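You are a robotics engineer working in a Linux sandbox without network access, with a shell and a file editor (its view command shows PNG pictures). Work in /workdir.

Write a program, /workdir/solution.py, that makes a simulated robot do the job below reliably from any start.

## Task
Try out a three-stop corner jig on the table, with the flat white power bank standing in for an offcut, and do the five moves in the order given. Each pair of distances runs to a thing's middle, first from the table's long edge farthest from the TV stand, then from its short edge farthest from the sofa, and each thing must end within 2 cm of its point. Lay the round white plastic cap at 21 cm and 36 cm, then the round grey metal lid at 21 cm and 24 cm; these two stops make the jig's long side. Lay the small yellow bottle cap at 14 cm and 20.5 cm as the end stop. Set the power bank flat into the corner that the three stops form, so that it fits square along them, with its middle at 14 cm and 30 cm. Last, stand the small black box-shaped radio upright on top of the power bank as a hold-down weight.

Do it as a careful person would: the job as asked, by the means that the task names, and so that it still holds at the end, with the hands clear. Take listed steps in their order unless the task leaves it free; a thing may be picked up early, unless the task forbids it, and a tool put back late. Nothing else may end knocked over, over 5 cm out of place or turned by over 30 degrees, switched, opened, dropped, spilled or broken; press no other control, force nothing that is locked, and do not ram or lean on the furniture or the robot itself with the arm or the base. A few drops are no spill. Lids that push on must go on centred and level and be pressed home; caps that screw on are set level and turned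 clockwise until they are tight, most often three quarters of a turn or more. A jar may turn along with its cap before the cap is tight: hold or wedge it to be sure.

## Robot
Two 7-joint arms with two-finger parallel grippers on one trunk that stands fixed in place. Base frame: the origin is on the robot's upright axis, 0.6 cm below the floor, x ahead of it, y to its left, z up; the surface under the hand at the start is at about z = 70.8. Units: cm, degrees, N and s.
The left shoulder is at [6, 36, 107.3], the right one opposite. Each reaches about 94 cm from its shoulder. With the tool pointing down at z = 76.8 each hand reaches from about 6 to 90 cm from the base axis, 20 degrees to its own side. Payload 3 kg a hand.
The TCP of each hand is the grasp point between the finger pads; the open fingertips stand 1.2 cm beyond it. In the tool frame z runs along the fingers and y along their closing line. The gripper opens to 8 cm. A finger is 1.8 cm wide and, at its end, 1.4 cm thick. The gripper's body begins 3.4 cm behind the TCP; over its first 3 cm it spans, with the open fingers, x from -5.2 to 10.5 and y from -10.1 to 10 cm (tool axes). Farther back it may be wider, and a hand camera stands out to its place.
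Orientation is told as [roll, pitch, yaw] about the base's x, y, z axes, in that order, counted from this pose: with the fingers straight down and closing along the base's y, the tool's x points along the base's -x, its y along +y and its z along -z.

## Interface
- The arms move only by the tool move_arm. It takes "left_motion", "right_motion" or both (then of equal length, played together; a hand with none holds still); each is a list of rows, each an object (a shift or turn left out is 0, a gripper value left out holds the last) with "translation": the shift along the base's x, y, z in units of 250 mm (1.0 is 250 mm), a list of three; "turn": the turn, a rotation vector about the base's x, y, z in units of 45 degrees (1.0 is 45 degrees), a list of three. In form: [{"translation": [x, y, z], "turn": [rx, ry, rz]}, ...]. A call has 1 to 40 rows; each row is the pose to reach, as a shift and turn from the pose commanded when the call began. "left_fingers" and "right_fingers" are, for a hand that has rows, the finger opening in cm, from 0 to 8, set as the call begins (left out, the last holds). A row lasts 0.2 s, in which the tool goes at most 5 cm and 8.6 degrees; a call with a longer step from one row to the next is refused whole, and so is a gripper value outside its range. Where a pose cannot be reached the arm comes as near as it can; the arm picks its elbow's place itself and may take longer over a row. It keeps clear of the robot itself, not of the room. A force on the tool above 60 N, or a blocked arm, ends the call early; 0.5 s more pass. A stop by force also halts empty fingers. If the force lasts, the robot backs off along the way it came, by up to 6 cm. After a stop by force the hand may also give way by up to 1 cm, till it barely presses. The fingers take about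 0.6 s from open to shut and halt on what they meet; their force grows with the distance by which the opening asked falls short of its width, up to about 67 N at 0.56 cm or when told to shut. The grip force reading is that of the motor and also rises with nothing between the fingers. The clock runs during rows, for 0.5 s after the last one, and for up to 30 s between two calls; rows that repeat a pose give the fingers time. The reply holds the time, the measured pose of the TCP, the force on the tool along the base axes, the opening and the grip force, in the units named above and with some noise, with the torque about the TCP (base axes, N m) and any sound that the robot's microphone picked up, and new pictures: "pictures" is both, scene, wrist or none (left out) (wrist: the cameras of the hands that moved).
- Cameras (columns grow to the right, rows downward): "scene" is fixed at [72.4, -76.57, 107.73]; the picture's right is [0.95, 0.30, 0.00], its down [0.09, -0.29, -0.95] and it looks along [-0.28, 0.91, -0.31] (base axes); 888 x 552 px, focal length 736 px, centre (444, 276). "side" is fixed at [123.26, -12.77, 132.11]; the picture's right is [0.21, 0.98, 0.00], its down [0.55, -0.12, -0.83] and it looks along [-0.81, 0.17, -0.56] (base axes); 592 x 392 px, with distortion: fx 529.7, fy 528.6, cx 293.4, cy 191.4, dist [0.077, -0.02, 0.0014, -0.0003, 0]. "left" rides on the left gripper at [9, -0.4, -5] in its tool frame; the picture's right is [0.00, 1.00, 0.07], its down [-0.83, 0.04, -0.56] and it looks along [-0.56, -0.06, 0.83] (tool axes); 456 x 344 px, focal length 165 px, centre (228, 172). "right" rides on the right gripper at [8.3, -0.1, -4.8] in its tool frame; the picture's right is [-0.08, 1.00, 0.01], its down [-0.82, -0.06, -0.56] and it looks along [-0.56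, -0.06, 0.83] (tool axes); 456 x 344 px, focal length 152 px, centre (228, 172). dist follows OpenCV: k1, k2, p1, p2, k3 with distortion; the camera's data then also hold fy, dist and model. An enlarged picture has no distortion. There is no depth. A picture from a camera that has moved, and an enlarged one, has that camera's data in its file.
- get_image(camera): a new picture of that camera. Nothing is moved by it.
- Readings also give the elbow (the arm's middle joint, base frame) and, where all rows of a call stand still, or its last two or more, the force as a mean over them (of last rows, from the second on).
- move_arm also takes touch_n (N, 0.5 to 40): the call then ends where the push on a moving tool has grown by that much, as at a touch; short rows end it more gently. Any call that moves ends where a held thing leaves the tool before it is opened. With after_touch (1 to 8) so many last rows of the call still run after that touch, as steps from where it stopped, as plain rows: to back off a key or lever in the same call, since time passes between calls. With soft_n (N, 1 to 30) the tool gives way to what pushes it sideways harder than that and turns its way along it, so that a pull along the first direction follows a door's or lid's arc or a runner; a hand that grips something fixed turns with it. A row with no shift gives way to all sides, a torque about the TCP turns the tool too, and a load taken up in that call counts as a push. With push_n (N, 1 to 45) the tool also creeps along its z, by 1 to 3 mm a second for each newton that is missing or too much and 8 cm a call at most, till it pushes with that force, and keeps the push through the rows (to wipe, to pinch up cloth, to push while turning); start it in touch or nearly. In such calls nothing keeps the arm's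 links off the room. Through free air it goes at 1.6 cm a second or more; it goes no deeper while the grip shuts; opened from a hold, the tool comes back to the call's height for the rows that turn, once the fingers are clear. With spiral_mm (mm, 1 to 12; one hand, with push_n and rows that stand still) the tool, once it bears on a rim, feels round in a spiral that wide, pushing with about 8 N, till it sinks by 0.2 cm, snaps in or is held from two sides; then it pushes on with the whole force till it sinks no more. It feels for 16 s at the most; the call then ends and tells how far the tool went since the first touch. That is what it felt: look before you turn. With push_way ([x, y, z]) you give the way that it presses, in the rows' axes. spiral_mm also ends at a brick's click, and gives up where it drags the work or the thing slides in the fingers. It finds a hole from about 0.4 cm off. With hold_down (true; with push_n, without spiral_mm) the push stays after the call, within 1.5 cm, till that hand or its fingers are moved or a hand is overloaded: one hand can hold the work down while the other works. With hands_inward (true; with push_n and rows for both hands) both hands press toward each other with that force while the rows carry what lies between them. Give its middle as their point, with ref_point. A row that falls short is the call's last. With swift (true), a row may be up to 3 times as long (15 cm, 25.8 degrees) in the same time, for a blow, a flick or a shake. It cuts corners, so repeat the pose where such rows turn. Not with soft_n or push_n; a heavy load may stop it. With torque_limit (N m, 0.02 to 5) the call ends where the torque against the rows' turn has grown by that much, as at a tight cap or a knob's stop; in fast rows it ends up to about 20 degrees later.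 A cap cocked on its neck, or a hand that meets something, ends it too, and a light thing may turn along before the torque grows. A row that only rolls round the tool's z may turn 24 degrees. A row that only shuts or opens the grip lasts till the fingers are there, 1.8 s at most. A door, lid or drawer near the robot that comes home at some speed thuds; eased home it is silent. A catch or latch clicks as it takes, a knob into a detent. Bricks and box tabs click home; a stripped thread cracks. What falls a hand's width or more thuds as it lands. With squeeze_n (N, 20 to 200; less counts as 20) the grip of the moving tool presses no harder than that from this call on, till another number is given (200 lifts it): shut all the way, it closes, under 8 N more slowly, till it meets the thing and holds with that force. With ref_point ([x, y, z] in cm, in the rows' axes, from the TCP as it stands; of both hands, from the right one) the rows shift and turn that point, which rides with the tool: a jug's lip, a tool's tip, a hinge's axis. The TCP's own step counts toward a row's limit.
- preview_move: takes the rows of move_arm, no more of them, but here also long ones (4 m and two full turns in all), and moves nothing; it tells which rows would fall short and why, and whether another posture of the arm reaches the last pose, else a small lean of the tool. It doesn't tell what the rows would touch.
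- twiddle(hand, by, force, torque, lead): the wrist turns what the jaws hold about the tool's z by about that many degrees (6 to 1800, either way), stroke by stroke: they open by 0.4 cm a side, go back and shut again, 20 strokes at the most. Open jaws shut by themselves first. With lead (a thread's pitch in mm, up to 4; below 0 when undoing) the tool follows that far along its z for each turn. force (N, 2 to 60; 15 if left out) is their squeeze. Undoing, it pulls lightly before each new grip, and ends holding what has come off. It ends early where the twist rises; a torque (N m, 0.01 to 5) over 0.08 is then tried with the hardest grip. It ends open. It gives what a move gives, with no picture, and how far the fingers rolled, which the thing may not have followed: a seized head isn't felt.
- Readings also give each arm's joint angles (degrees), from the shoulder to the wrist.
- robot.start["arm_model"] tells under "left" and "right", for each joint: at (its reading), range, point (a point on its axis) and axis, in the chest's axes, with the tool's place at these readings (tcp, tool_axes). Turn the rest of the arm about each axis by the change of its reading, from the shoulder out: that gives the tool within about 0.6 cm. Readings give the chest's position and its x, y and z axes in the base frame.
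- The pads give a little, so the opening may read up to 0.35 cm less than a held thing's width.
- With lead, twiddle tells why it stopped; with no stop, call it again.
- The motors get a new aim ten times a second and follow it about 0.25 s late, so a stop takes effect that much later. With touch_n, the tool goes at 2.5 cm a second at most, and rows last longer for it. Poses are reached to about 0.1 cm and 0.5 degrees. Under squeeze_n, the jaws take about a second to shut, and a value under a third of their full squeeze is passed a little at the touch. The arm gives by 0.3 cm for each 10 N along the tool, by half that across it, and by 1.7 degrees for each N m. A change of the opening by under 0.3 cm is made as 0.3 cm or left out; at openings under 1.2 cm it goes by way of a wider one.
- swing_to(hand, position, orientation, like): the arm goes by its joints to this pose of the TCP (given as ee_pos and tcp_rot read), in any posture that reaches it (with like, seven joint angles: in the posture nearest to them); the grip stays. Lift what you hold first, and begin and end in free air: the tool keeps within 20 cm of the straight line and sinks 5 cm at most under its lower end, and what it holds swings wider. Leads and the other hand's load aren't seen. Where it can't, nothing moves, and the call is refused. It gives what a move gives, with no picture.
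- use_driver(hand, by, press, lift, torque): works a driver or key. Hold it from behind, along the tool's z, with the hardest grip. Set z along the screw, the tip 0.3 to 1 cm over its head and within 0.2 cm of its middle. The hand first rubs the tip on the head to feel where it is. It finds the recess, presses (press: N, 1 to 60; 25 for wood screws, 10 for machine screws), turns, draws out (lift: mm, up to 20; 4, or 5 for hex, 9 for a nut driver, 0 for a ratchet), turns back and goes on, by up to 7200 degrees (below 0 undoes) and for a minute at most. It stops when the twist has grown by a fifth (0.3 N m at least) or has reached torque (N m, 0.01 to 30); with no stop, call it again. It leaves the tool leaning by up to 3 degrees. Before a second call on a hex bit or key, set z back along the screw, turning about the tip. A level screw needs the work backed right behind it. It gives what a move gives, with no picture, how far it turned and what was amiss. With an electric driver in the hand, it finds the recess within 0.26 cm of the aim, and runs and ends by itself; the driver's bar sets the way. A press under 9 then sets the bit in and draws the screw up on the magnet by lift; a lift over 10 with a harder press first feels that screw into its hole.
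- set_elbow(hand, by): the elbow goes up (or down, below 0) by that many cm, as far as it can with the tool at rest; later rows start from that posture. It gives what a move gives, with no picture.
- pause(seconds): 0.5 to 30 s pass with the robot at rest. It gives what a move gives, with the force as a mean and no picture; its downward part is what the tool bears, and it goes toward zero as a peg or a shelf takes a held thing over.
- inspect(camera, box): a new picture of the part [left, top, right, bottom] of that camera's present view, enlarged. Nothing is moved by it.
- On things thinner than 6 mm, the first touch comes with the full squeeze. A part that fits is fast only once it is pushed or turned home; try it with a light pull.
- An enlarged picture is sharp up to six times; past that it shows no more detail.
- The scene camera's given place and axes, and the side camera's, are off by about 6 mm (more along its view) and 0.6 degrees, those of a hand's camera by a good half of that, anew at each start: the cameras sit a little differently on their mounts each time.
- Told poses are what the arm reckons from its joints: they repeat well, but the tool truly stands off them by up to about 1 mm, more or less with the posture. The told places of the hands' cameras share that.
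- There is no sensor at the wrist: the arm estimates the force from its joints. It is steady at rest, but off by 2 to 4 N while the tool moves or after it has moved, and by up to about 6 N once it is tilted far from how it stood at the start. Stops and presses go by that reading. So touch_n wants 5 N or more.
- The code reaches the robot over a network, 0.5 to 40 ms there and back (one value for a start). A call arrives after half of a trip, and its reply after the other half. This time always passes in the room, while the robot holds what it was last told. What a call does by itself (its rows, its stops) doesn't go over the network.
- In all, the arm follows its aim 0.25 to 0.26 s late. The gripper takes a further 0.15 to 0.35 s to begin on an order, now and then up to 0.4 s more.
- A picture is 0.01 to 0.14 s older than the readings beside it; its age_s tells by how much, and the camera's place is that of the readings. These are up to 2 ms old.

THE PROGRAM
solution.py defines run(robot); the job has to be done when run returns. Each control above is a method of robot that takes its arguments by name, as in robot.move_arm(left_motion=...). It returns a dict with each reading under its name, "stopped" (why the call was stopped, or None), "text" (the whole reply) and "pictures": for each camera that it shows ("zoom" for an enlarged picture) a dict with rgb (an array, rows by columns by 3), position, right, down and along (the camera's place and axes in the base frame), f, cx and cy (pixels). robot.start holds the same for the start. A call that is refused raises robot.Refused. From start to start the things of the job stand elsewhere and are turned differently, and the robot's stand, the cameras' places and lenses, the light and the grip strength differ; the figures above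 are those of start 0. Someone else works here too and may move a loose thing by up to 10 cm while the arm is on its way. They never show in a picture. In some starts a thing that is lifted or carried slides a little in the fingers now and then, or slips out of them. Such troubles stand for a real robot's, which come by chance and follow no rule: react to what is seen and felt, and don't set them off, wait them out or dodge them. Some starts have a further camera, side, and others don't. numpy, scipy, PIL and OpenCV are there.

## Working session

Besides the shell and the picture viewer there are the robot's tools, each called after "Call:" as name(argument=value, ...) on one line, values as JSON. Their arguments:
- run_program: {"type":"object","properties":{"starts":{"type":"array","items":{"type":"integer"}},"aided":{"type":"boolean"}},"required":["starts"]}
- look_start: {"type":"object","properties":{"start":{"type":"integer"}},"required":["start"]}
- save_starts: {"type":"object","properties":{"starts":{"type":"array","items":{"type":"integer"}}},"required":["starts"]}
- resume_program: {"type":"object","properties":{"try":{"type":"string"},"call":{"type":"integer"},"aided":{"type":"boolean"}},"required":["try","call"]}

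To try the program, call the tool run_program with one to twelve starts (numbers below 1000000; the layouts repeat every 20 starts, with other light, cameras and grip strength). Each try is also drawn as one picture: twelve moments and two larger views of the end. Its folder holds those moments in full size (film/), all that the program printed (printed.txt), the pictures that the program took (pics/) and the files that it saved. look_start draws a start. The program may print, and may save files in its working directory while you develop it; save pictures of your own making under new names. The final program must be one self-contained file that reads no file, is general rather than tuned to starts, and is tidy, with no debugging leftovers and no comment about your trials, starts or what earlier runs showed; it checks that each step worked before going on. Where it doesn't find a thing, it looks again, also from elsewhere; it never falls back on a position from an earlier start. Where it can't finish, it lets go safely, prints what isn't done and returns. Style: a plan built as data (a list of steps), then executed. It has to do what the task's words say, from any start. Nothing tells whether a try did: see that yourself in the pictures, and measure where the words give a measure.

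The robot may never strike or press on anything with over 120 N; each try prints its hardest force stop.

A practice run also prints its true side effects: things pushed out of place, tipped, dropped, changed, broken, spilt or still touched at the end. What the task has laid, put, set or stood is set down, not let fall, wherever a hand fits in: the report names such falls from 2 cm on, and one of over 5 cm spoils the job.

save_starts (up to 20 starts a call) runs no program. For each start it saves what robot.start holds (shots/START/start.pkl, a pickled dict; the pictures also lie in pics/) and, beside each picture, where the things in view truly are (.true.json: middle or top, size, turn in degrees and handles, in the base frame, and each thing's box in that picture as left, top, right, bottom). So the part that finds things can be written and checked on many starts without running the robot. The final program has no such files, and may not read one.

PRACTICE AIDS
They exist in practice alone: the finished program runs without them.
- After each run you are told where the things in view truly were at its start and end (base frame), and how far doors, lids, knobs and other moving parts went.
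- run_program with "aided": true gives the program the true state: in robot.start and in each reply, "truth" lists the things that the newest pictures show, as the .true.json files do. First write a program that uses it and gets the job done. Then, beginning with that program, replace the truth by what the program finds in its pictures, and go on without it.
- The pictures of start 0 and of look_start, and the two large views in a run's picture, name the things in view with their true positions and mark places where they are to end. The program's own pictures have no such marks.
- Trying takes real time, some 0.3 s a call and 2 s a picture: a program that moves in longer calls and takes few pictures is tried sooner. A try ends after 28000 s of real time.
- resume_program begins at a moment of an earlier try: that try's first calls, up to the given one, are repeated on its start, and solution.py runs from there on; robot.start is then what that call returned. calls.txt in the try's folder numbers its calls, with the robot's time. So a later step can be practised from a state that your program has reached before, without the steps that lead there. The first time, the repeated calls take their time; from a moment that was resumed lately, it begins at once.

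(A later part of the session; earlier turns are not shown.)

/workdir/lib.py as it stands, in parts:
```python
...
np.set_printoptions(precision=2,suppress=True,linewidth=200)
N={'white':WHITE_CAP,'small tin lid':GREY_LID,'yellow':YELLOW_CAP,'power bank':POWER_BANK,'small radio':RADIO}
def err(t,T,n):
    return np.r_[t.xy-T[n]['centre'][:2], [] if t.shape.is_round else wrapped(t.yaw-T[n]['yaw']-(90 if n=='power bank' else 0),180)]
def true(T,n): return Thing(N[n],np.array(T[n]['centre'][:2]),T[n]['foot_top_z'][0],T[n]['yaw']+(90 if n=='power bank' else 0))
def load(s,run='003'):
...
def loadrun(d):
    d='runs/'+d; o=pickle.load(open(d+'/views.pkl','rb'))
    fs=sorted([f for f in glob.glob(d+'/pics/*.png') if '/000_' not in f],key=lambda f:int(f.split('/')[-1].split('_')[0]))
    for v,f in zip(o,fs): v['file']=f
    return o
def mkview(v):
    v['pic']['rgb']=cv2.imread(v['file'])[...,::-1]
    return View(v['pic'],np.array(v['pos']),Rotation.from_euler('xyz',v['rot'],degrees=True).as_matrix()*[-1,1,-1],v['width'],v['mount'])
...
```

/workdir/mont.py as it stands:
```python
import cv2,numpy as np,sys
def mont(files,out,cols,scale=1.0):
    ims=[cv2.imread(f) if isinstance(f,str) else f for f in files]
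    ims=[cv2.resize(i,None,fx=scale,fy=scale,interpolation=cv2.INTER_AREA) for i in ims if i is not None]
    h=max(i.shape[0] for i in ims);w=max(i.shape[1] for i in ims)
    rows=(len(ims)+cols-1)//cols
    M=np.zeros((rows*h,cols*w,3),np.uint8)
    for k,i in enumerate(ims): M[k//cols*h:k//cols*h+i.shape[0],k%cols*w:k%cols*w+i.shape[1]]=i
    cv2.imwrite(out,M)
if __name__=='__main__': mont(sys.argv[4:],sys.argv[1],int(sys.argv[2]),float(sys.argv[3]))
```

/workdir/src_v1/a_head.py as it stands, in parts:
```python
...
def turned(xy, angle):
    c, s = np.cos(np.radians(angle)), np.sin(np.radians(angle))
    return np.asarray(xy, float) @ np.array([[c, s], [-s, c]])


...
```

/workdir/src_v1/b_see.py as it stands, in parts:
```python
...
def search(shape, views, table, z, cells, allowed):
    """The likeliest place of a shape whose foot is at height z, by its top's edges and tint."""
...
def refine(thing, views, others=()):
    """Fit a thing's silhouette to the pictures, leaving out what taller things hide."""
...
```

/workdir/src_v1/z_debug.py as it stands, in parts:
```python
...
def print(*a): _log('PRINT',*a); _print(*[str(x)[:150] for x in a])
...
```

View /workdir/v/a.png

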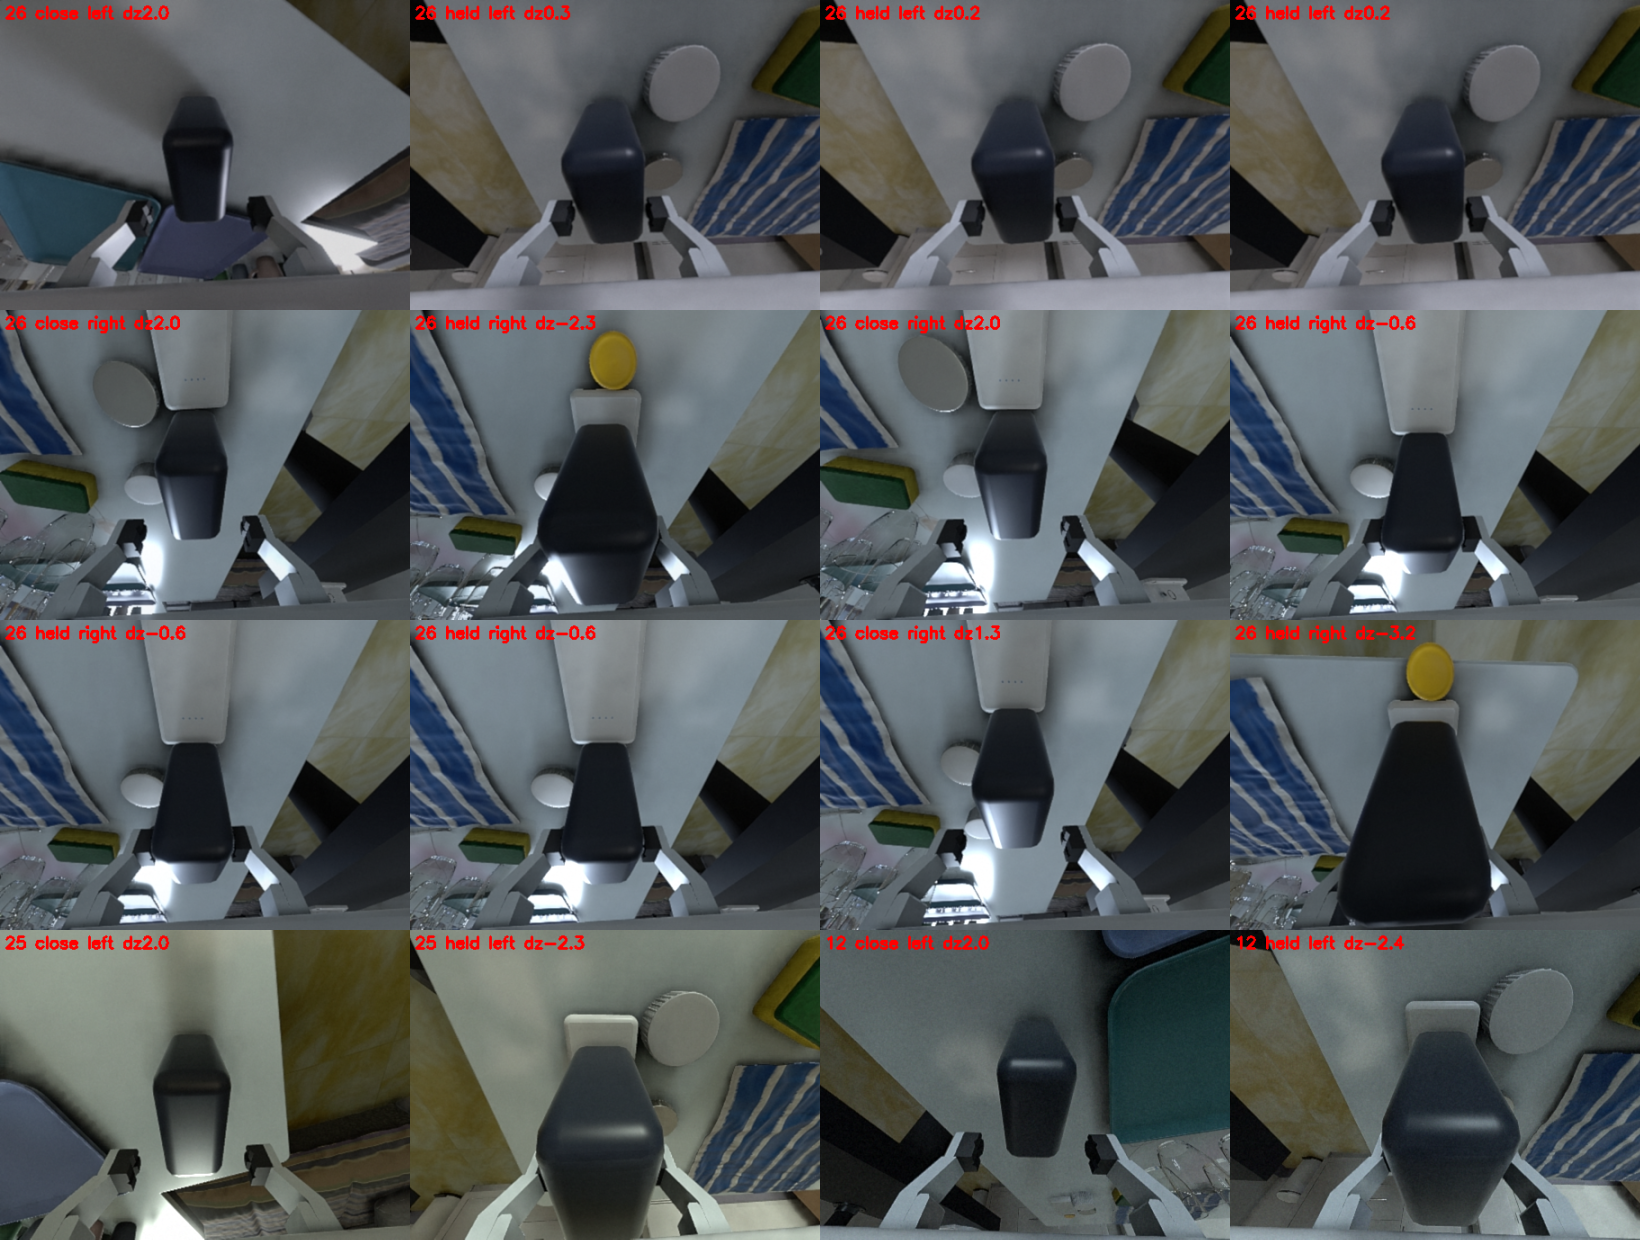

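```bash
cd /workdir && cat > t2.py <<'EOF'
from lib import *
from multiprocessing import Pool
def f(d):
    cv2.setNumThreads(1)
    o=loadrun(d); out=[]
    for v in o:
        if not v['tag']: continue
        T=v['truth']; n=min(N,key=lambda n:np.linalg.norm(np.array(T[n]['centre'][:2])-v['pos'][:2])+abs(T[n]['foot_top_z'][1]-v['pos'][2]))
        t=true(T,n); w=mkview(v)
        if v['tag']=='close':
            r,m=refine(replace(t,xy=v['pos'][:2]),[w])
            al=turned((1,0),v['rot'][2])
            ms=[refine(replace(t,xy=t.xy+s*al),[w])[1] for s in(-5,-2.5,2.5,5)]
            out.append(('close',n,d[9:],f"{m:.2f}",err(r,T,n),np.array(ms)))
        elif n in('small radio','white'):
            z0=v['pos'][2]-(8.6 if n=='small radio' else 1.4)
            ms=[refine(replace(t,xy=v['pos'][:2],z=z0-s,yaw=v['rot'][2]),[w])[1] for s in np.arange(0,3.1,0.4)]
            out.append(('held',n,d[9:],f"{z0-t.z:.1f}",T[n]['tilt'],np.array(ms)))
    return out
R=sum(Pool(8).map(f,[d[5:] for d in glob.glob('runs/006*')]),[])
for r in sorted(R,key=lambda r:r[:2]): print(*r)
EOF
nproc; python3 t2.py
```

```text
2
close power bank 26 0.74 [0.06 0.01 0.6 ] [0.58 0.48 0.42 0.47]
close power bank 26 0.72 [ 0.06  0.08 -0.07] [0.57 0.47 0.45 0.46]
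close power bank 26 0.75 [-0.02  0.05 -0.29] [0.59 0.46 0.4  0.44]
close power bank 26 0.76 [ 0.05  0.06 -0.31] [0.6  0.48 0.42 0.44]
close power bank 25 0.85 [ 0.06 -0.07  0.45] [0.53 0.52 0.49 0.43]
close power bank 11 0.73 [ 0.03 -0.08  0.42] [0.48 0.44 0.39 0.34]
close power bank 11 0.65 [ 0.04 -0.12 -0.01] [0.58 0.51 0.37 0.42]
close power bank 11 0.66 [ 0.04 -0.12 -0.05] [0.57 0.46 0.4  0.42]
close power bank 12 0.73 [ 0.11 -0.16  0.24] [0.52 0.47 0.48 0.45]
close power bank 16 0.59 [-0.08 -0.29 -0.5 ] [0.54 0.38 0.27 0.35]
close power bank 27 0.67 [-0.01  0.09 -0.41] [0.54 0.43 0.36 0.33]
close power bank 22 0.81 [-0.02  0.09  0.35] [0.61 0.52 0.52 0.55]
close power bank 22 0.71 [ 0.06 -0.26  0.11] [0.55 0.47 0.45 0.46]
close power bank 18 0.69 [-0.07  0.11 -0.19] [0.57 0.45 0.44 0.49]
close power bank 15 0.63 [-0.16 -0.28  0.31] [0.6  0.48 0.36 0.43]
close power bank 14 0.87 [-0.02 -0.14 -0.4 ] [0.58 0.51 0.47 0.34]
close power bank 14 0.88 [ 0.05 -0.06  0.24] [0.59 0.54 0.5  0.38]
close power bank 21 0.83 [-0.1  -0.07  0.31] [0.56 0.49 0.44 0.34]
close power bank 21 0.84 [ 0.01 -0.1   0.07] [0.56 0.47 0.44 0.34]
close power bank 13 0.69 [ 0.04 -0.07 -0.09] [0.56 0.62 0.38 0.29]
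close small radio 26 0.78 [0.03 0.13 0.28] [0.32 0.5  0.48 0.43]
close small radio 26 0.62 [ 0.08 -0.08  0.34] [0.36 0.44 0.41 0.31]
close small radio 26 0.75 [ 0.06  0.09 -0.08] [0.34 0.46 0.38 0.29]
close small radio 26 0.84 [-0.    0.01 -0.  ] [0.39 0.52 0.48 0.41]
close small radio 26 0.84 [ 0.01 -0.04  0.21] [0.4  0.54 0.49 0.33]
close small radio 26 0.70 [ 0.03 -0.02  0.41] [0.34 0.46 0.44 0.36]
close small radio 26 0.55 [-0.03  0.7   0.16] [0.4  0.37 0.46 0.33]
close small radio 25 0.81 [0.03 0.19 0.19] [0.36 0.54 0.51 0.42]
close small radio 11 0.86 [ 0.03 -0.11 -0.29] [0.41 0.57 0.45 0.41]
close small radio 12 0.83 [-0.03 -0.15 -0.06] [0.45 0.51 0.42 0.39]
close small radio 16 0.82 [ 0.02  0.05 -0.16] [0.42 0.52 0.48 0.39]
close small radio 27 0.76 [ 0.07 -0.08  0.19] [0.38 0.55 0.51 0.41]
close small radio 22 0.74 [0.06 0.21 0.2 ] [0.33 0.44 0.48 0.34]
close small radio 18 0.82 [0.03 0.04 0.59] [0.35 0.53 0.55 0.39]
close small radio 15 0.74 [0.07 0.03 0.22] [0.44 0.52 0.51 0.34]
close small radio 15 0.76 [-0.06  0.21  0.36] [0.44 0.46 0.54 0.37]
close small radio 14 0.71 [0.07 0.03 0.1 ] [0.33 0.4  0.41 0.37]
close small radio 21 0.58 [ 0.03 -0.32 -2.79] [0.28 0.37 0.47 0.42]
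close small radio 13 0.74 [ 0.06 -0.06 -0.32] [0.49 0.51 0.45 0.37]
close small tin lid 26 0.72 [0.09 0.11] [0.28 0.26 0.42 0.14]
close small tin lid 26 0.72 [-0.01  0.03] [0.14 0.31 0.3  0.24]
close small tin lid 25 0.73 [0.04 0.04] [0.25 0.25 0.34 0.19]
close small tin lid 11 0.66 [0.14 0.09] [0.18 0.22 0.4  0.13]
close small tin lid 12 0.62 [0.13 0.37] [0.21 0.3  0.4  0.24]
close small tin lid 16 0.68 [0.07 0.28] [0.28 0.28 0.45 0.27]
close small tin lid 27 0.69 [0.03 0.07] [0.2  0.26 0.41 0.27]
close small tin lid 22 0.69 [0.06 0.12] [0.19 0.28 0.33 0.33]
close small tin lid 22 0.71 [0.06 0.08] [0.24 0.24 0.3  0.15]
close small tin lid 18 0.75 [0.05 0.06] [0.19 0.24 0.36 0.22]
close small tin lid 15 0.64 [-0.06 -0.07] [0.16 0.22 0.32 0.24]
close small tin lid 14 0.65 [0.17 0.29] [0.23 0.21 0.31 0.24]
close small tin lid 21 0.63 [-0.05 -0.04] [0.21 0.25 0.35 0.12]
close small tin lid 13 0.65 [-0.11 -0.09] [0.11 0.28 0.36 0.09]
close white 26 0.60 [0.04 0.02] [0.22 0.3  0.37 0.21]
close white 25 0.63 [ 0.04 -0.04] [0.25 0.24 0.39 0.23]
close white 11 0.55 [0.08 0.07] [0.22 0.22 0.29 0.22]
close white 12 0.64 [0.09 0.09] [0.2  0.25 0.32 0.22]
close white 16 0.57 [0.02 0.05] [0.23 0.24 0.37 0.21]
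close white 27 0.60 [0.08 0.02] [0.17 0.22 0.34 0.24]
close white 22 0.58 [0.16 0.34] [0.19 0.28 0.36 0.19]
close white 18 0.66 [-0.11  0.01] [0.15 0.19 0.32 0.19]
close white 15 0.69 [-0.11  0.04] [0.16 0.21 0.34 0.22]
close white 14 0.65 [0.14 0.19] [0.22 0.25 0.36 0.21]
close white 21 0.68 [-0.09 -0.04] [0.17 0.29 0.33 0.25]
close white 13 0.61 [-0.16 -0.08] [0.15 0.28 0.39 0.18]
close yellow 26 0.86 [-0.01  0.05] [0.22 0.17 0.4  0.32]
close yellow 26 0.87 [-0.12 -0.01] [0.22 0.27 0.38 0.21]
close yellow 25 0.85 [ 0.   -0.03] [0.31 0.31 0.48 0.24]
close yellow 11 0.85 [ 0.04 -0.04] [0.2  0.18 0.39 0.38]
close yellow 12 0.88 [-0.09 -0.07] [0.22 0.27 0.42 0.25]
close yellow 16 0.83 [-0.1  -0.09] [0.21 0.32 0.48 0.27]
close yellow 27 0.83 [ 0.   -0.03] [0.24 0.27 0.42 0.26]
close yellow 22 0.88 [ 0.   -0.02] [0.23 0.16 0.4  0.4 ]
close yellow 18 0.88 [ 0.   -0.03] [0.2  0.18 0.36 0.31]
close yellow 15 0.87 [-0.17 -0.04] [0.18 0.34 0.39 0.19]
close yellow 14 0.82 [-0.   -0.11] [0.31 0.32 0.51 0.22]
close yellow 21 0.85 [-0.16 -0.  ] [0.2  0.25 0.45 0.23]
close yellow 13 0.86 [-0.24 -0.14] [0.18 0.28 0.39 0.19]
held small radio 26 2.7 0 [0.61 0.58 0.59 0.61 0.53 0.57 0.53 0.79]
held small radio 26 2.7 0 [0.61 0.6  0.61 0.57 0.6  0.55 0.52 0.79]
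held small radio 26 2.7 0 [0.62 0.62 0.61 0.59 0.56 0.53 0.54 0.78]
held small radio 26 0.1 0 [0.83 0.9  0.85 0.61 0.55 0.56 0.55 0.49]
held small radio 26 0.0 0 [0.91 0.92 0.77 0.63 0.55 0.57 0.54 0.51]
held small radio 26 0.0 0 [0.84 0.88 0.83 0.73 0.6  0.56 0.52 0.5 ]
held small radio 26 2.6 0 [0.38 0.33 0.34 0.33 0.29 0.33 0.42 0.36]
held small radio 26 2.6 0 [0.31 0.35 0.4  0.34 0.31 0.31 0.39 0.35]
held small radio 26 2.6 0 [0.33 0.36 0.32 0.36 0.29 0.35 0.42 0.38]
held small radio 26 2.6 10 [0.47 0.51 0.47 0.4  0.42 0.42 0.28 0.35]
held small radio 26 2.6 10 [0.53 0.5  0.46 0.4  0.4  0.28 0.28 0.36]
held small radio 26 2.6 10 [0.53 0.54 0.48 0.36 0.44 0.42 0.31 0.35]
held small radio 26 0.0 10 [0.53 0.55 0.49 0.51 0.53 0.6  0.51 0.44]
held small radio 25 0.1 0 [0.79 0.78 0.75 0.67 0.58 0.57 0.55 0.48]
held small radio 11 0.0 0 [0.76 0.85 0.85 0.8  0.71 0.64 0.57 0.52]
held small radio 12 0.1 0 [0.68 0.74 0.77 0.63 0.54 0.49 0.48 0.5 ]
held small radio 16 0.1 0 [0.8  0.89 0.86 0.8  0.59 0.53 0.51 0.5 ]
held small radio 27 0.1 0 [0.71 0.83 0.82 0.75 0.64 0.48 0.52 0.54]
held small radio 22 0.0 1 [0.76 0.76 0.73 0.55 0.49 0.5  0.47 0.49]
held small radio 18 0.1 0 [0.69 0.77 0.79 0.69 0.51 0.49 0.48 0.48]
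held small radio 15 -0.1 0 [0.82 0.79 0.64 0.51 0.62 0.6  0.55 0.47]
held small radio 15 -0.1 0 [0.81 0.83 0.8  0.73 0.65 0.59 0.56 0.59]
held small radio 14 0.1 1 [0.72 0.8  0.83 0.78 0.72 0.55 0.51 0.46]
held small radio 21 0.1 0 [0.72 0.84 0.84 0.82 0.73 0.63 0.57 0.48]
held small radio 13 -0.0 0 [0.71 0.78 0.79 0.61 0.52 0.48 0.53 0.49]
held white 26 0.0 0 [0.62 0.4  0.37 0.36 0.38 0.36 0.38 0.35]
held white 25 0.0 0 [0.   0.   0.44 0.26 0.29 0.32 0.27 0.28]
held white 11 0.1 1 [0.   0.41 0.41 0.4  0.37 0.41 0.41 0.31]
held white 12 0.1 0 [0.   0.47 0.38 0.38 0.44 0.41 0.35 0.35]
held white 16 0.1 0 [0.63 0.53 0.41 0.43 0.49 0.46 0.38 0.36]
held white 27 0.1 0 [0.47 0.36 0.35 0.33 0.35 0.34 0.3  0.34]
held white 22 0.0 1 [0.   0.43 0.41 0.42 0.38 0.39 0.4  0.31]
held white 18 0.1 1 [0.   0.   0.43 0.45 0.47 0.49 0.52 0.42]
held white 15 0.1 0 [0.   0.51 0.44 0.37 0.36 0.4  0.41 0.28]
held white 14 0.1 0 [0.   0.47 0.32 0.27 0.28 0.29 0.27 0.28]
held white 21 -0.0 1 [0.   0.   0.   0.5  0.39 0.31 0.31 0.34]
held white 13 -0.0 1 [0.   0.   0.45 0.37 0.42 0.41 0.36 0.37]
```

```bash
cd /workdir && echo "set-down heights"; for d in runs/00[56]*; do echo -n "$d: "; grep "touch_n': 6" $d/log.txt | sed -E 's/.*err \[([^]]*)\].*/\1/' | awk '{printf "%s ",$3}'; echo; done; cat > t3.py <<'EOF'
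import re,glob,collections,sys
R=collections.defaultdict(list)
for f in sorted(glob.glob(sys.argv[1]+'/log.txt')):
    L=open(f).read().split('\n')
    for i,l in enumerate(L):
        m=re.search(r'search \((.*) \((v\d+)( v.*)?\)\) -> .*> ([\d.-]+)\)',l)
        if m and m[1]!='glass':
            ms=[]
            for k in L[i+1:i+4]:
                q=re.search(r'refine \(\) -> \(<'+m[1]+r'.*> ([\d.]+)\)',k)
                if not q: break
                ms.append(float(q[1]))
            R[m[1],'survey' if m[3] else 'single'].append((max(ms,default=0),float(m[4]),f.split('/')[1][9:],l.split()[0]))
for k,v in sorted(R.items()): print(k,len(v),'match',[(a,c,d) for a,b,c,d in sorted(v)[:4]],'score',[(b,c,d) for a,b,c,d in sorted(v,key=lambda x:x[1])[:4]])
EOF
python3 t3.py 'runs/00[56]*'
```

```text
set-down heights
runs/005_start0: 3.83 3.84 0.75 0.79 0.81 0.83 0.83 0.83 0.85 
runs/005_start10: 2.36 2.37 0.75 0.8 0.81 0.85 0.82 0.82 
runs/005_start19: 3.81 3.81 0.9 0.77 0.74 0.86 0.84 0.79 
runs/005_start3: 2.84 2.83 0.76 0.8 0.79 0.84 0.81 0.82 
runs/005_start4: 2.84 2.83 0.82 0.82 0.79 0.79 0.78 0.86 
runs/006_start11: 2.97 2.98 0.8 0.78 0.89 0.83 0.78 0.81 
runs/006_start12: 3.82 3.84 0.78 0.75 0.81 0.81 0.81 0.78 
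runs/006_start13: 3.72 3.75 0.74 0.83 0.77 0.78 0.8 0.86 
runs/006_start14: 2.43 2.45 0.87 0.81 0.88 0.88 0.78 0.78 
runs/006_start15: 2.69 2.71 0.87 0.77 0.73 0.87 0.78 0.77 0.71 
runs/006_start16: 3.96 3.97 0.82 0.81 0.78 0.9 0.8 0.88 
runs/006_start18: 2.74 2.74 0.86 0.81 0.85 0.82 0.8 0.88 
runs/006_start21: 3.4 3.42 0.79 0.78 0.81 0.79 0.83 0.88 
runs/006_start22: 3.24 3.26 0.8 0.85 0.83 0.88 0.77 0.77 
runs/006_start25: 3.06 3.03 0.76 0.77 0.79 0.79 0.83 0.83 
runs/006_start26: 2.95 2.93 0.77 0.86 0.96 0.89 0.8 1.82 1.82 10.02 0.79 0.78 0.79 0.81 0.83 0.78 1.74 1.74 9.94 1.75 1.75 9.95 0.78 
runs/006_start27: 2.87 2.87 0.83 0.8 0.85 0.85 0.78 0.8 
('grey lid', 'single') 37 match [(0.57, '13', '139s'), (0.59, '11', '134s'), (0.62, '27', '161s'), (0.62, '19', '160s')] score [(0.32, '3', '140s'), (0.4, '0', '137s'), (0.42, '12', '136s'), (0.42, '21', '137s')]
('grey lid', 'survey') 69 match [(0, '3', '21s'), (0.42, '15', '22s'), (0.44, '18', '21s'), (0.46, '10', '21s')] score [(0.21, '11', '380s'), (0.22, '3', '21s'), (0.22, '12', '278s'), (0.22, '14', '327s')]
('power bank', 'single') 46 match [(0.78, '27', '189s'), (0.78, '10', '192s'), (0.79, '13', '197s'), (0.8, '16', '193s')] score [(0.43, '27', '189s'), (0.53, '13', '197s'), (0.54, '10', '192s'), (0.61, '15', '192s')]
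('power bank', 'survey') 69 match [(0.46, '16', '22s'), (0.46, '12', '21s'), (0.48, '19', '22s'), (0.49, '15', '22s')] score [(0.25, '10', '278s'), (0.27, '12', '278s'), (0.28, '19', '309s'), (0.28, '11', '380s')]
('radio', 'single') 48 match [(0.65, '26', '758s'), (0.66, '21', '288s'), (0.69, '26', '759s'), (0.73, '15', '282s')] score [(0.84, '26', '758s'), (0.89, '26', '759s'), (0.91, '21', '288s'), (0.97, '26', '275s')]
('radio', 'survey') 69 match [(0.38, '14', '21s'), (0.42, '4', '22s'), (0.44, '10', '21s'), (0.46, '3', '21s')] score [(0.56, '26', '21s'), (0.57, '14', '21s'), (0.61, '21', '332s'), (0.62, '25', '283s')]
('white cap', 'single') 34 match [(0.58, '25', '134s'), (0.6, '15', '135s'), (0.61, '11', '110s'), (0.61, '27', '133s')] score [(0.45, '13', '114s'), (0.53, '11', '110s'), (0.53, '13', '137s'), (0.53, '18', '133s')]
('white cap', 'survey') 69 match [(0, '25', '20s'), (0, '18', '21s'), (0.39, '10', '21s'), (0.4, '15', '22s')] score [(0.21, '25', '20s'), (0.24, '18', '21s'), (0.3, '13', '283s'), (0.3, '15', '22s')]
('yellow cap', 'single') 36 match [(0.8, '3', '168s'), (0.8, '3', '191s'), (0.85, '21', '191s'), (0.86, '21', '167s')] score [(1.09, '3', '168s'), (1.09, '3', '191s'), (1.12, '14', '163s'), (1.12, '21', '167s')]
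('yellow cap', 'survey') 69 match [(0.48, '18', '21s'), (0.49, '25', '20s'), (0.56, '10', '21s'), (0.56, '4', '22s')] score [(0.47, '27', '274s'), (0.48, '19', '309s'), (0.51, '12', '278s'), (0.54, '0', '450s')]
```

```bash
cd /workdir && sed -i "s/if m and m\[1\]!='glass':/if m and m[1]!='glass' and int(l.split('s')[0])>40:/" t3.py && python3 t3.py 'runs/00[56]*' | grep survey; grep -h "cpu" runs/006*/log.txt | sed 's/.*cpu//' | xargs; grep -h fit_mount runs/00[56]*/log.txt | sed 's/.*->//' | sort | uniq -c;  grep -h find_table runs/00[56]*/log.txt | sed 's/.*> //' | xargs
```

```text
('grey lid', 'survey') 52 match [(0.48, '0', '450s'), (0.51, '0', '327s'), (0.52, '12', '278s'), (0.52, '21', '332s')] score [(0.21, '11', '380s'), (0.22, '12', '278s'), (0.22, '14', '327s'), (0.23, '13', '283s')]
('power bank', 'survey') 52 match [(0.54, '13', '283s'), (0.55, '0', '450s'), (0.57, '27', '100s'), (0.59, '12', '278s')] score [(0.25, '10', '278s'), (0.27, '12', '278s'), (0.28, '19', '309s'), (0.28, '11', '380s')]
('radio', 'survey') 52 match [(0.52, '26', '748s'), (0.7, '12', '101s'), (0.71, '13', '102s'), (0.71, '14', '233s')] score [(0.61, '21', '332s'), (0.62, '25', '283s'), (0.63, '14', '327s'), (0.63, '22', '376s')]
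('white cap', 'survey') 52 match [(0.56, '13', '283s'), (0.59, '18', '274s'), (0.59, '13', '102s'), (0.59, '27', '274s')] score [(0.3, '13', '283s'), (0.34, '11', '380s'), (0.35, '18', '274s'), (0.37, '25', '283s')]
('yellow cap', 'survey') 52 match [(0.7, '26', '460s'), (0.7, '26', '332s'), (0.73, '26', '695s'), (0.74, '26', '748s')] score [(0.47, '27', '274s'), (0.48, '19', '309s'), (0.51, '12', '278s'), (0.54, '0', '450s')]
33 20 21 26 21 21 21 26 33 21 70 20
     34  True
0.72) 0.78) 0.54) 0.80) 0.59) 0.78) 0.42) 0.86) 0.54) 0.81) 0.53) 0.75) 0.57) 0.78) 0.74) 0.76) 0.42) 0.75) 0.51) 0.66) 0.75) 0.72) 0.47) 0.86) 0.49) 0.70) 0.63) 0.79) 0.46) 0.77) 0.62) 0.78) 0.54) 0.85)
```

Call:
look_start(start=16)

```text
time: 0.0
left_ee_pos: [60.43, 14.44, 97.06]
left_tcp_rot: [0.0, 0.0, 0.0]
left_ft_force: [0.0, 0.0, 0.0]
left_torque: [0.0, 0.0, 0.0]
left_grip_width: 8.0
left_gripper_force: 0.0
left_joint angles: [17.8, 13.0, 4.0, 117.3, -1.2, 49.8, 22.4]
left_elbow: [20.2, 30.81, 136.2]
right_ee_pos: [56.58, -36.29, 96.22]
right_tcp_rot: [0.0, 0.0, 0.0]
right_ft_force: [0.0, 0.0, 0.0]
right_torque: [0.0, 0.0, 0.0]
right_grip_width: 8.0
right_gripper_force: 0.1
right_joint angles: [-0.3, 1.5, 0.0, 134.3, 0.0, 44.2, -0.3]
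right_elbow: [15.11, -36.09, 138.69]
chest position: [0.01, -0.01, 107.29]
chest axes: [[1.0, 0.0002, 0.0], [-0.0002, 1.0, 0.0], [0.0, 0.0, 1.0]]
pictures: runs/007_start16/pics/000_scene.png, runs/007_start16/pics/000_right.png, runs/007_start16/pics/000_left.png, runs/007_start16/pics/000_side.png
```

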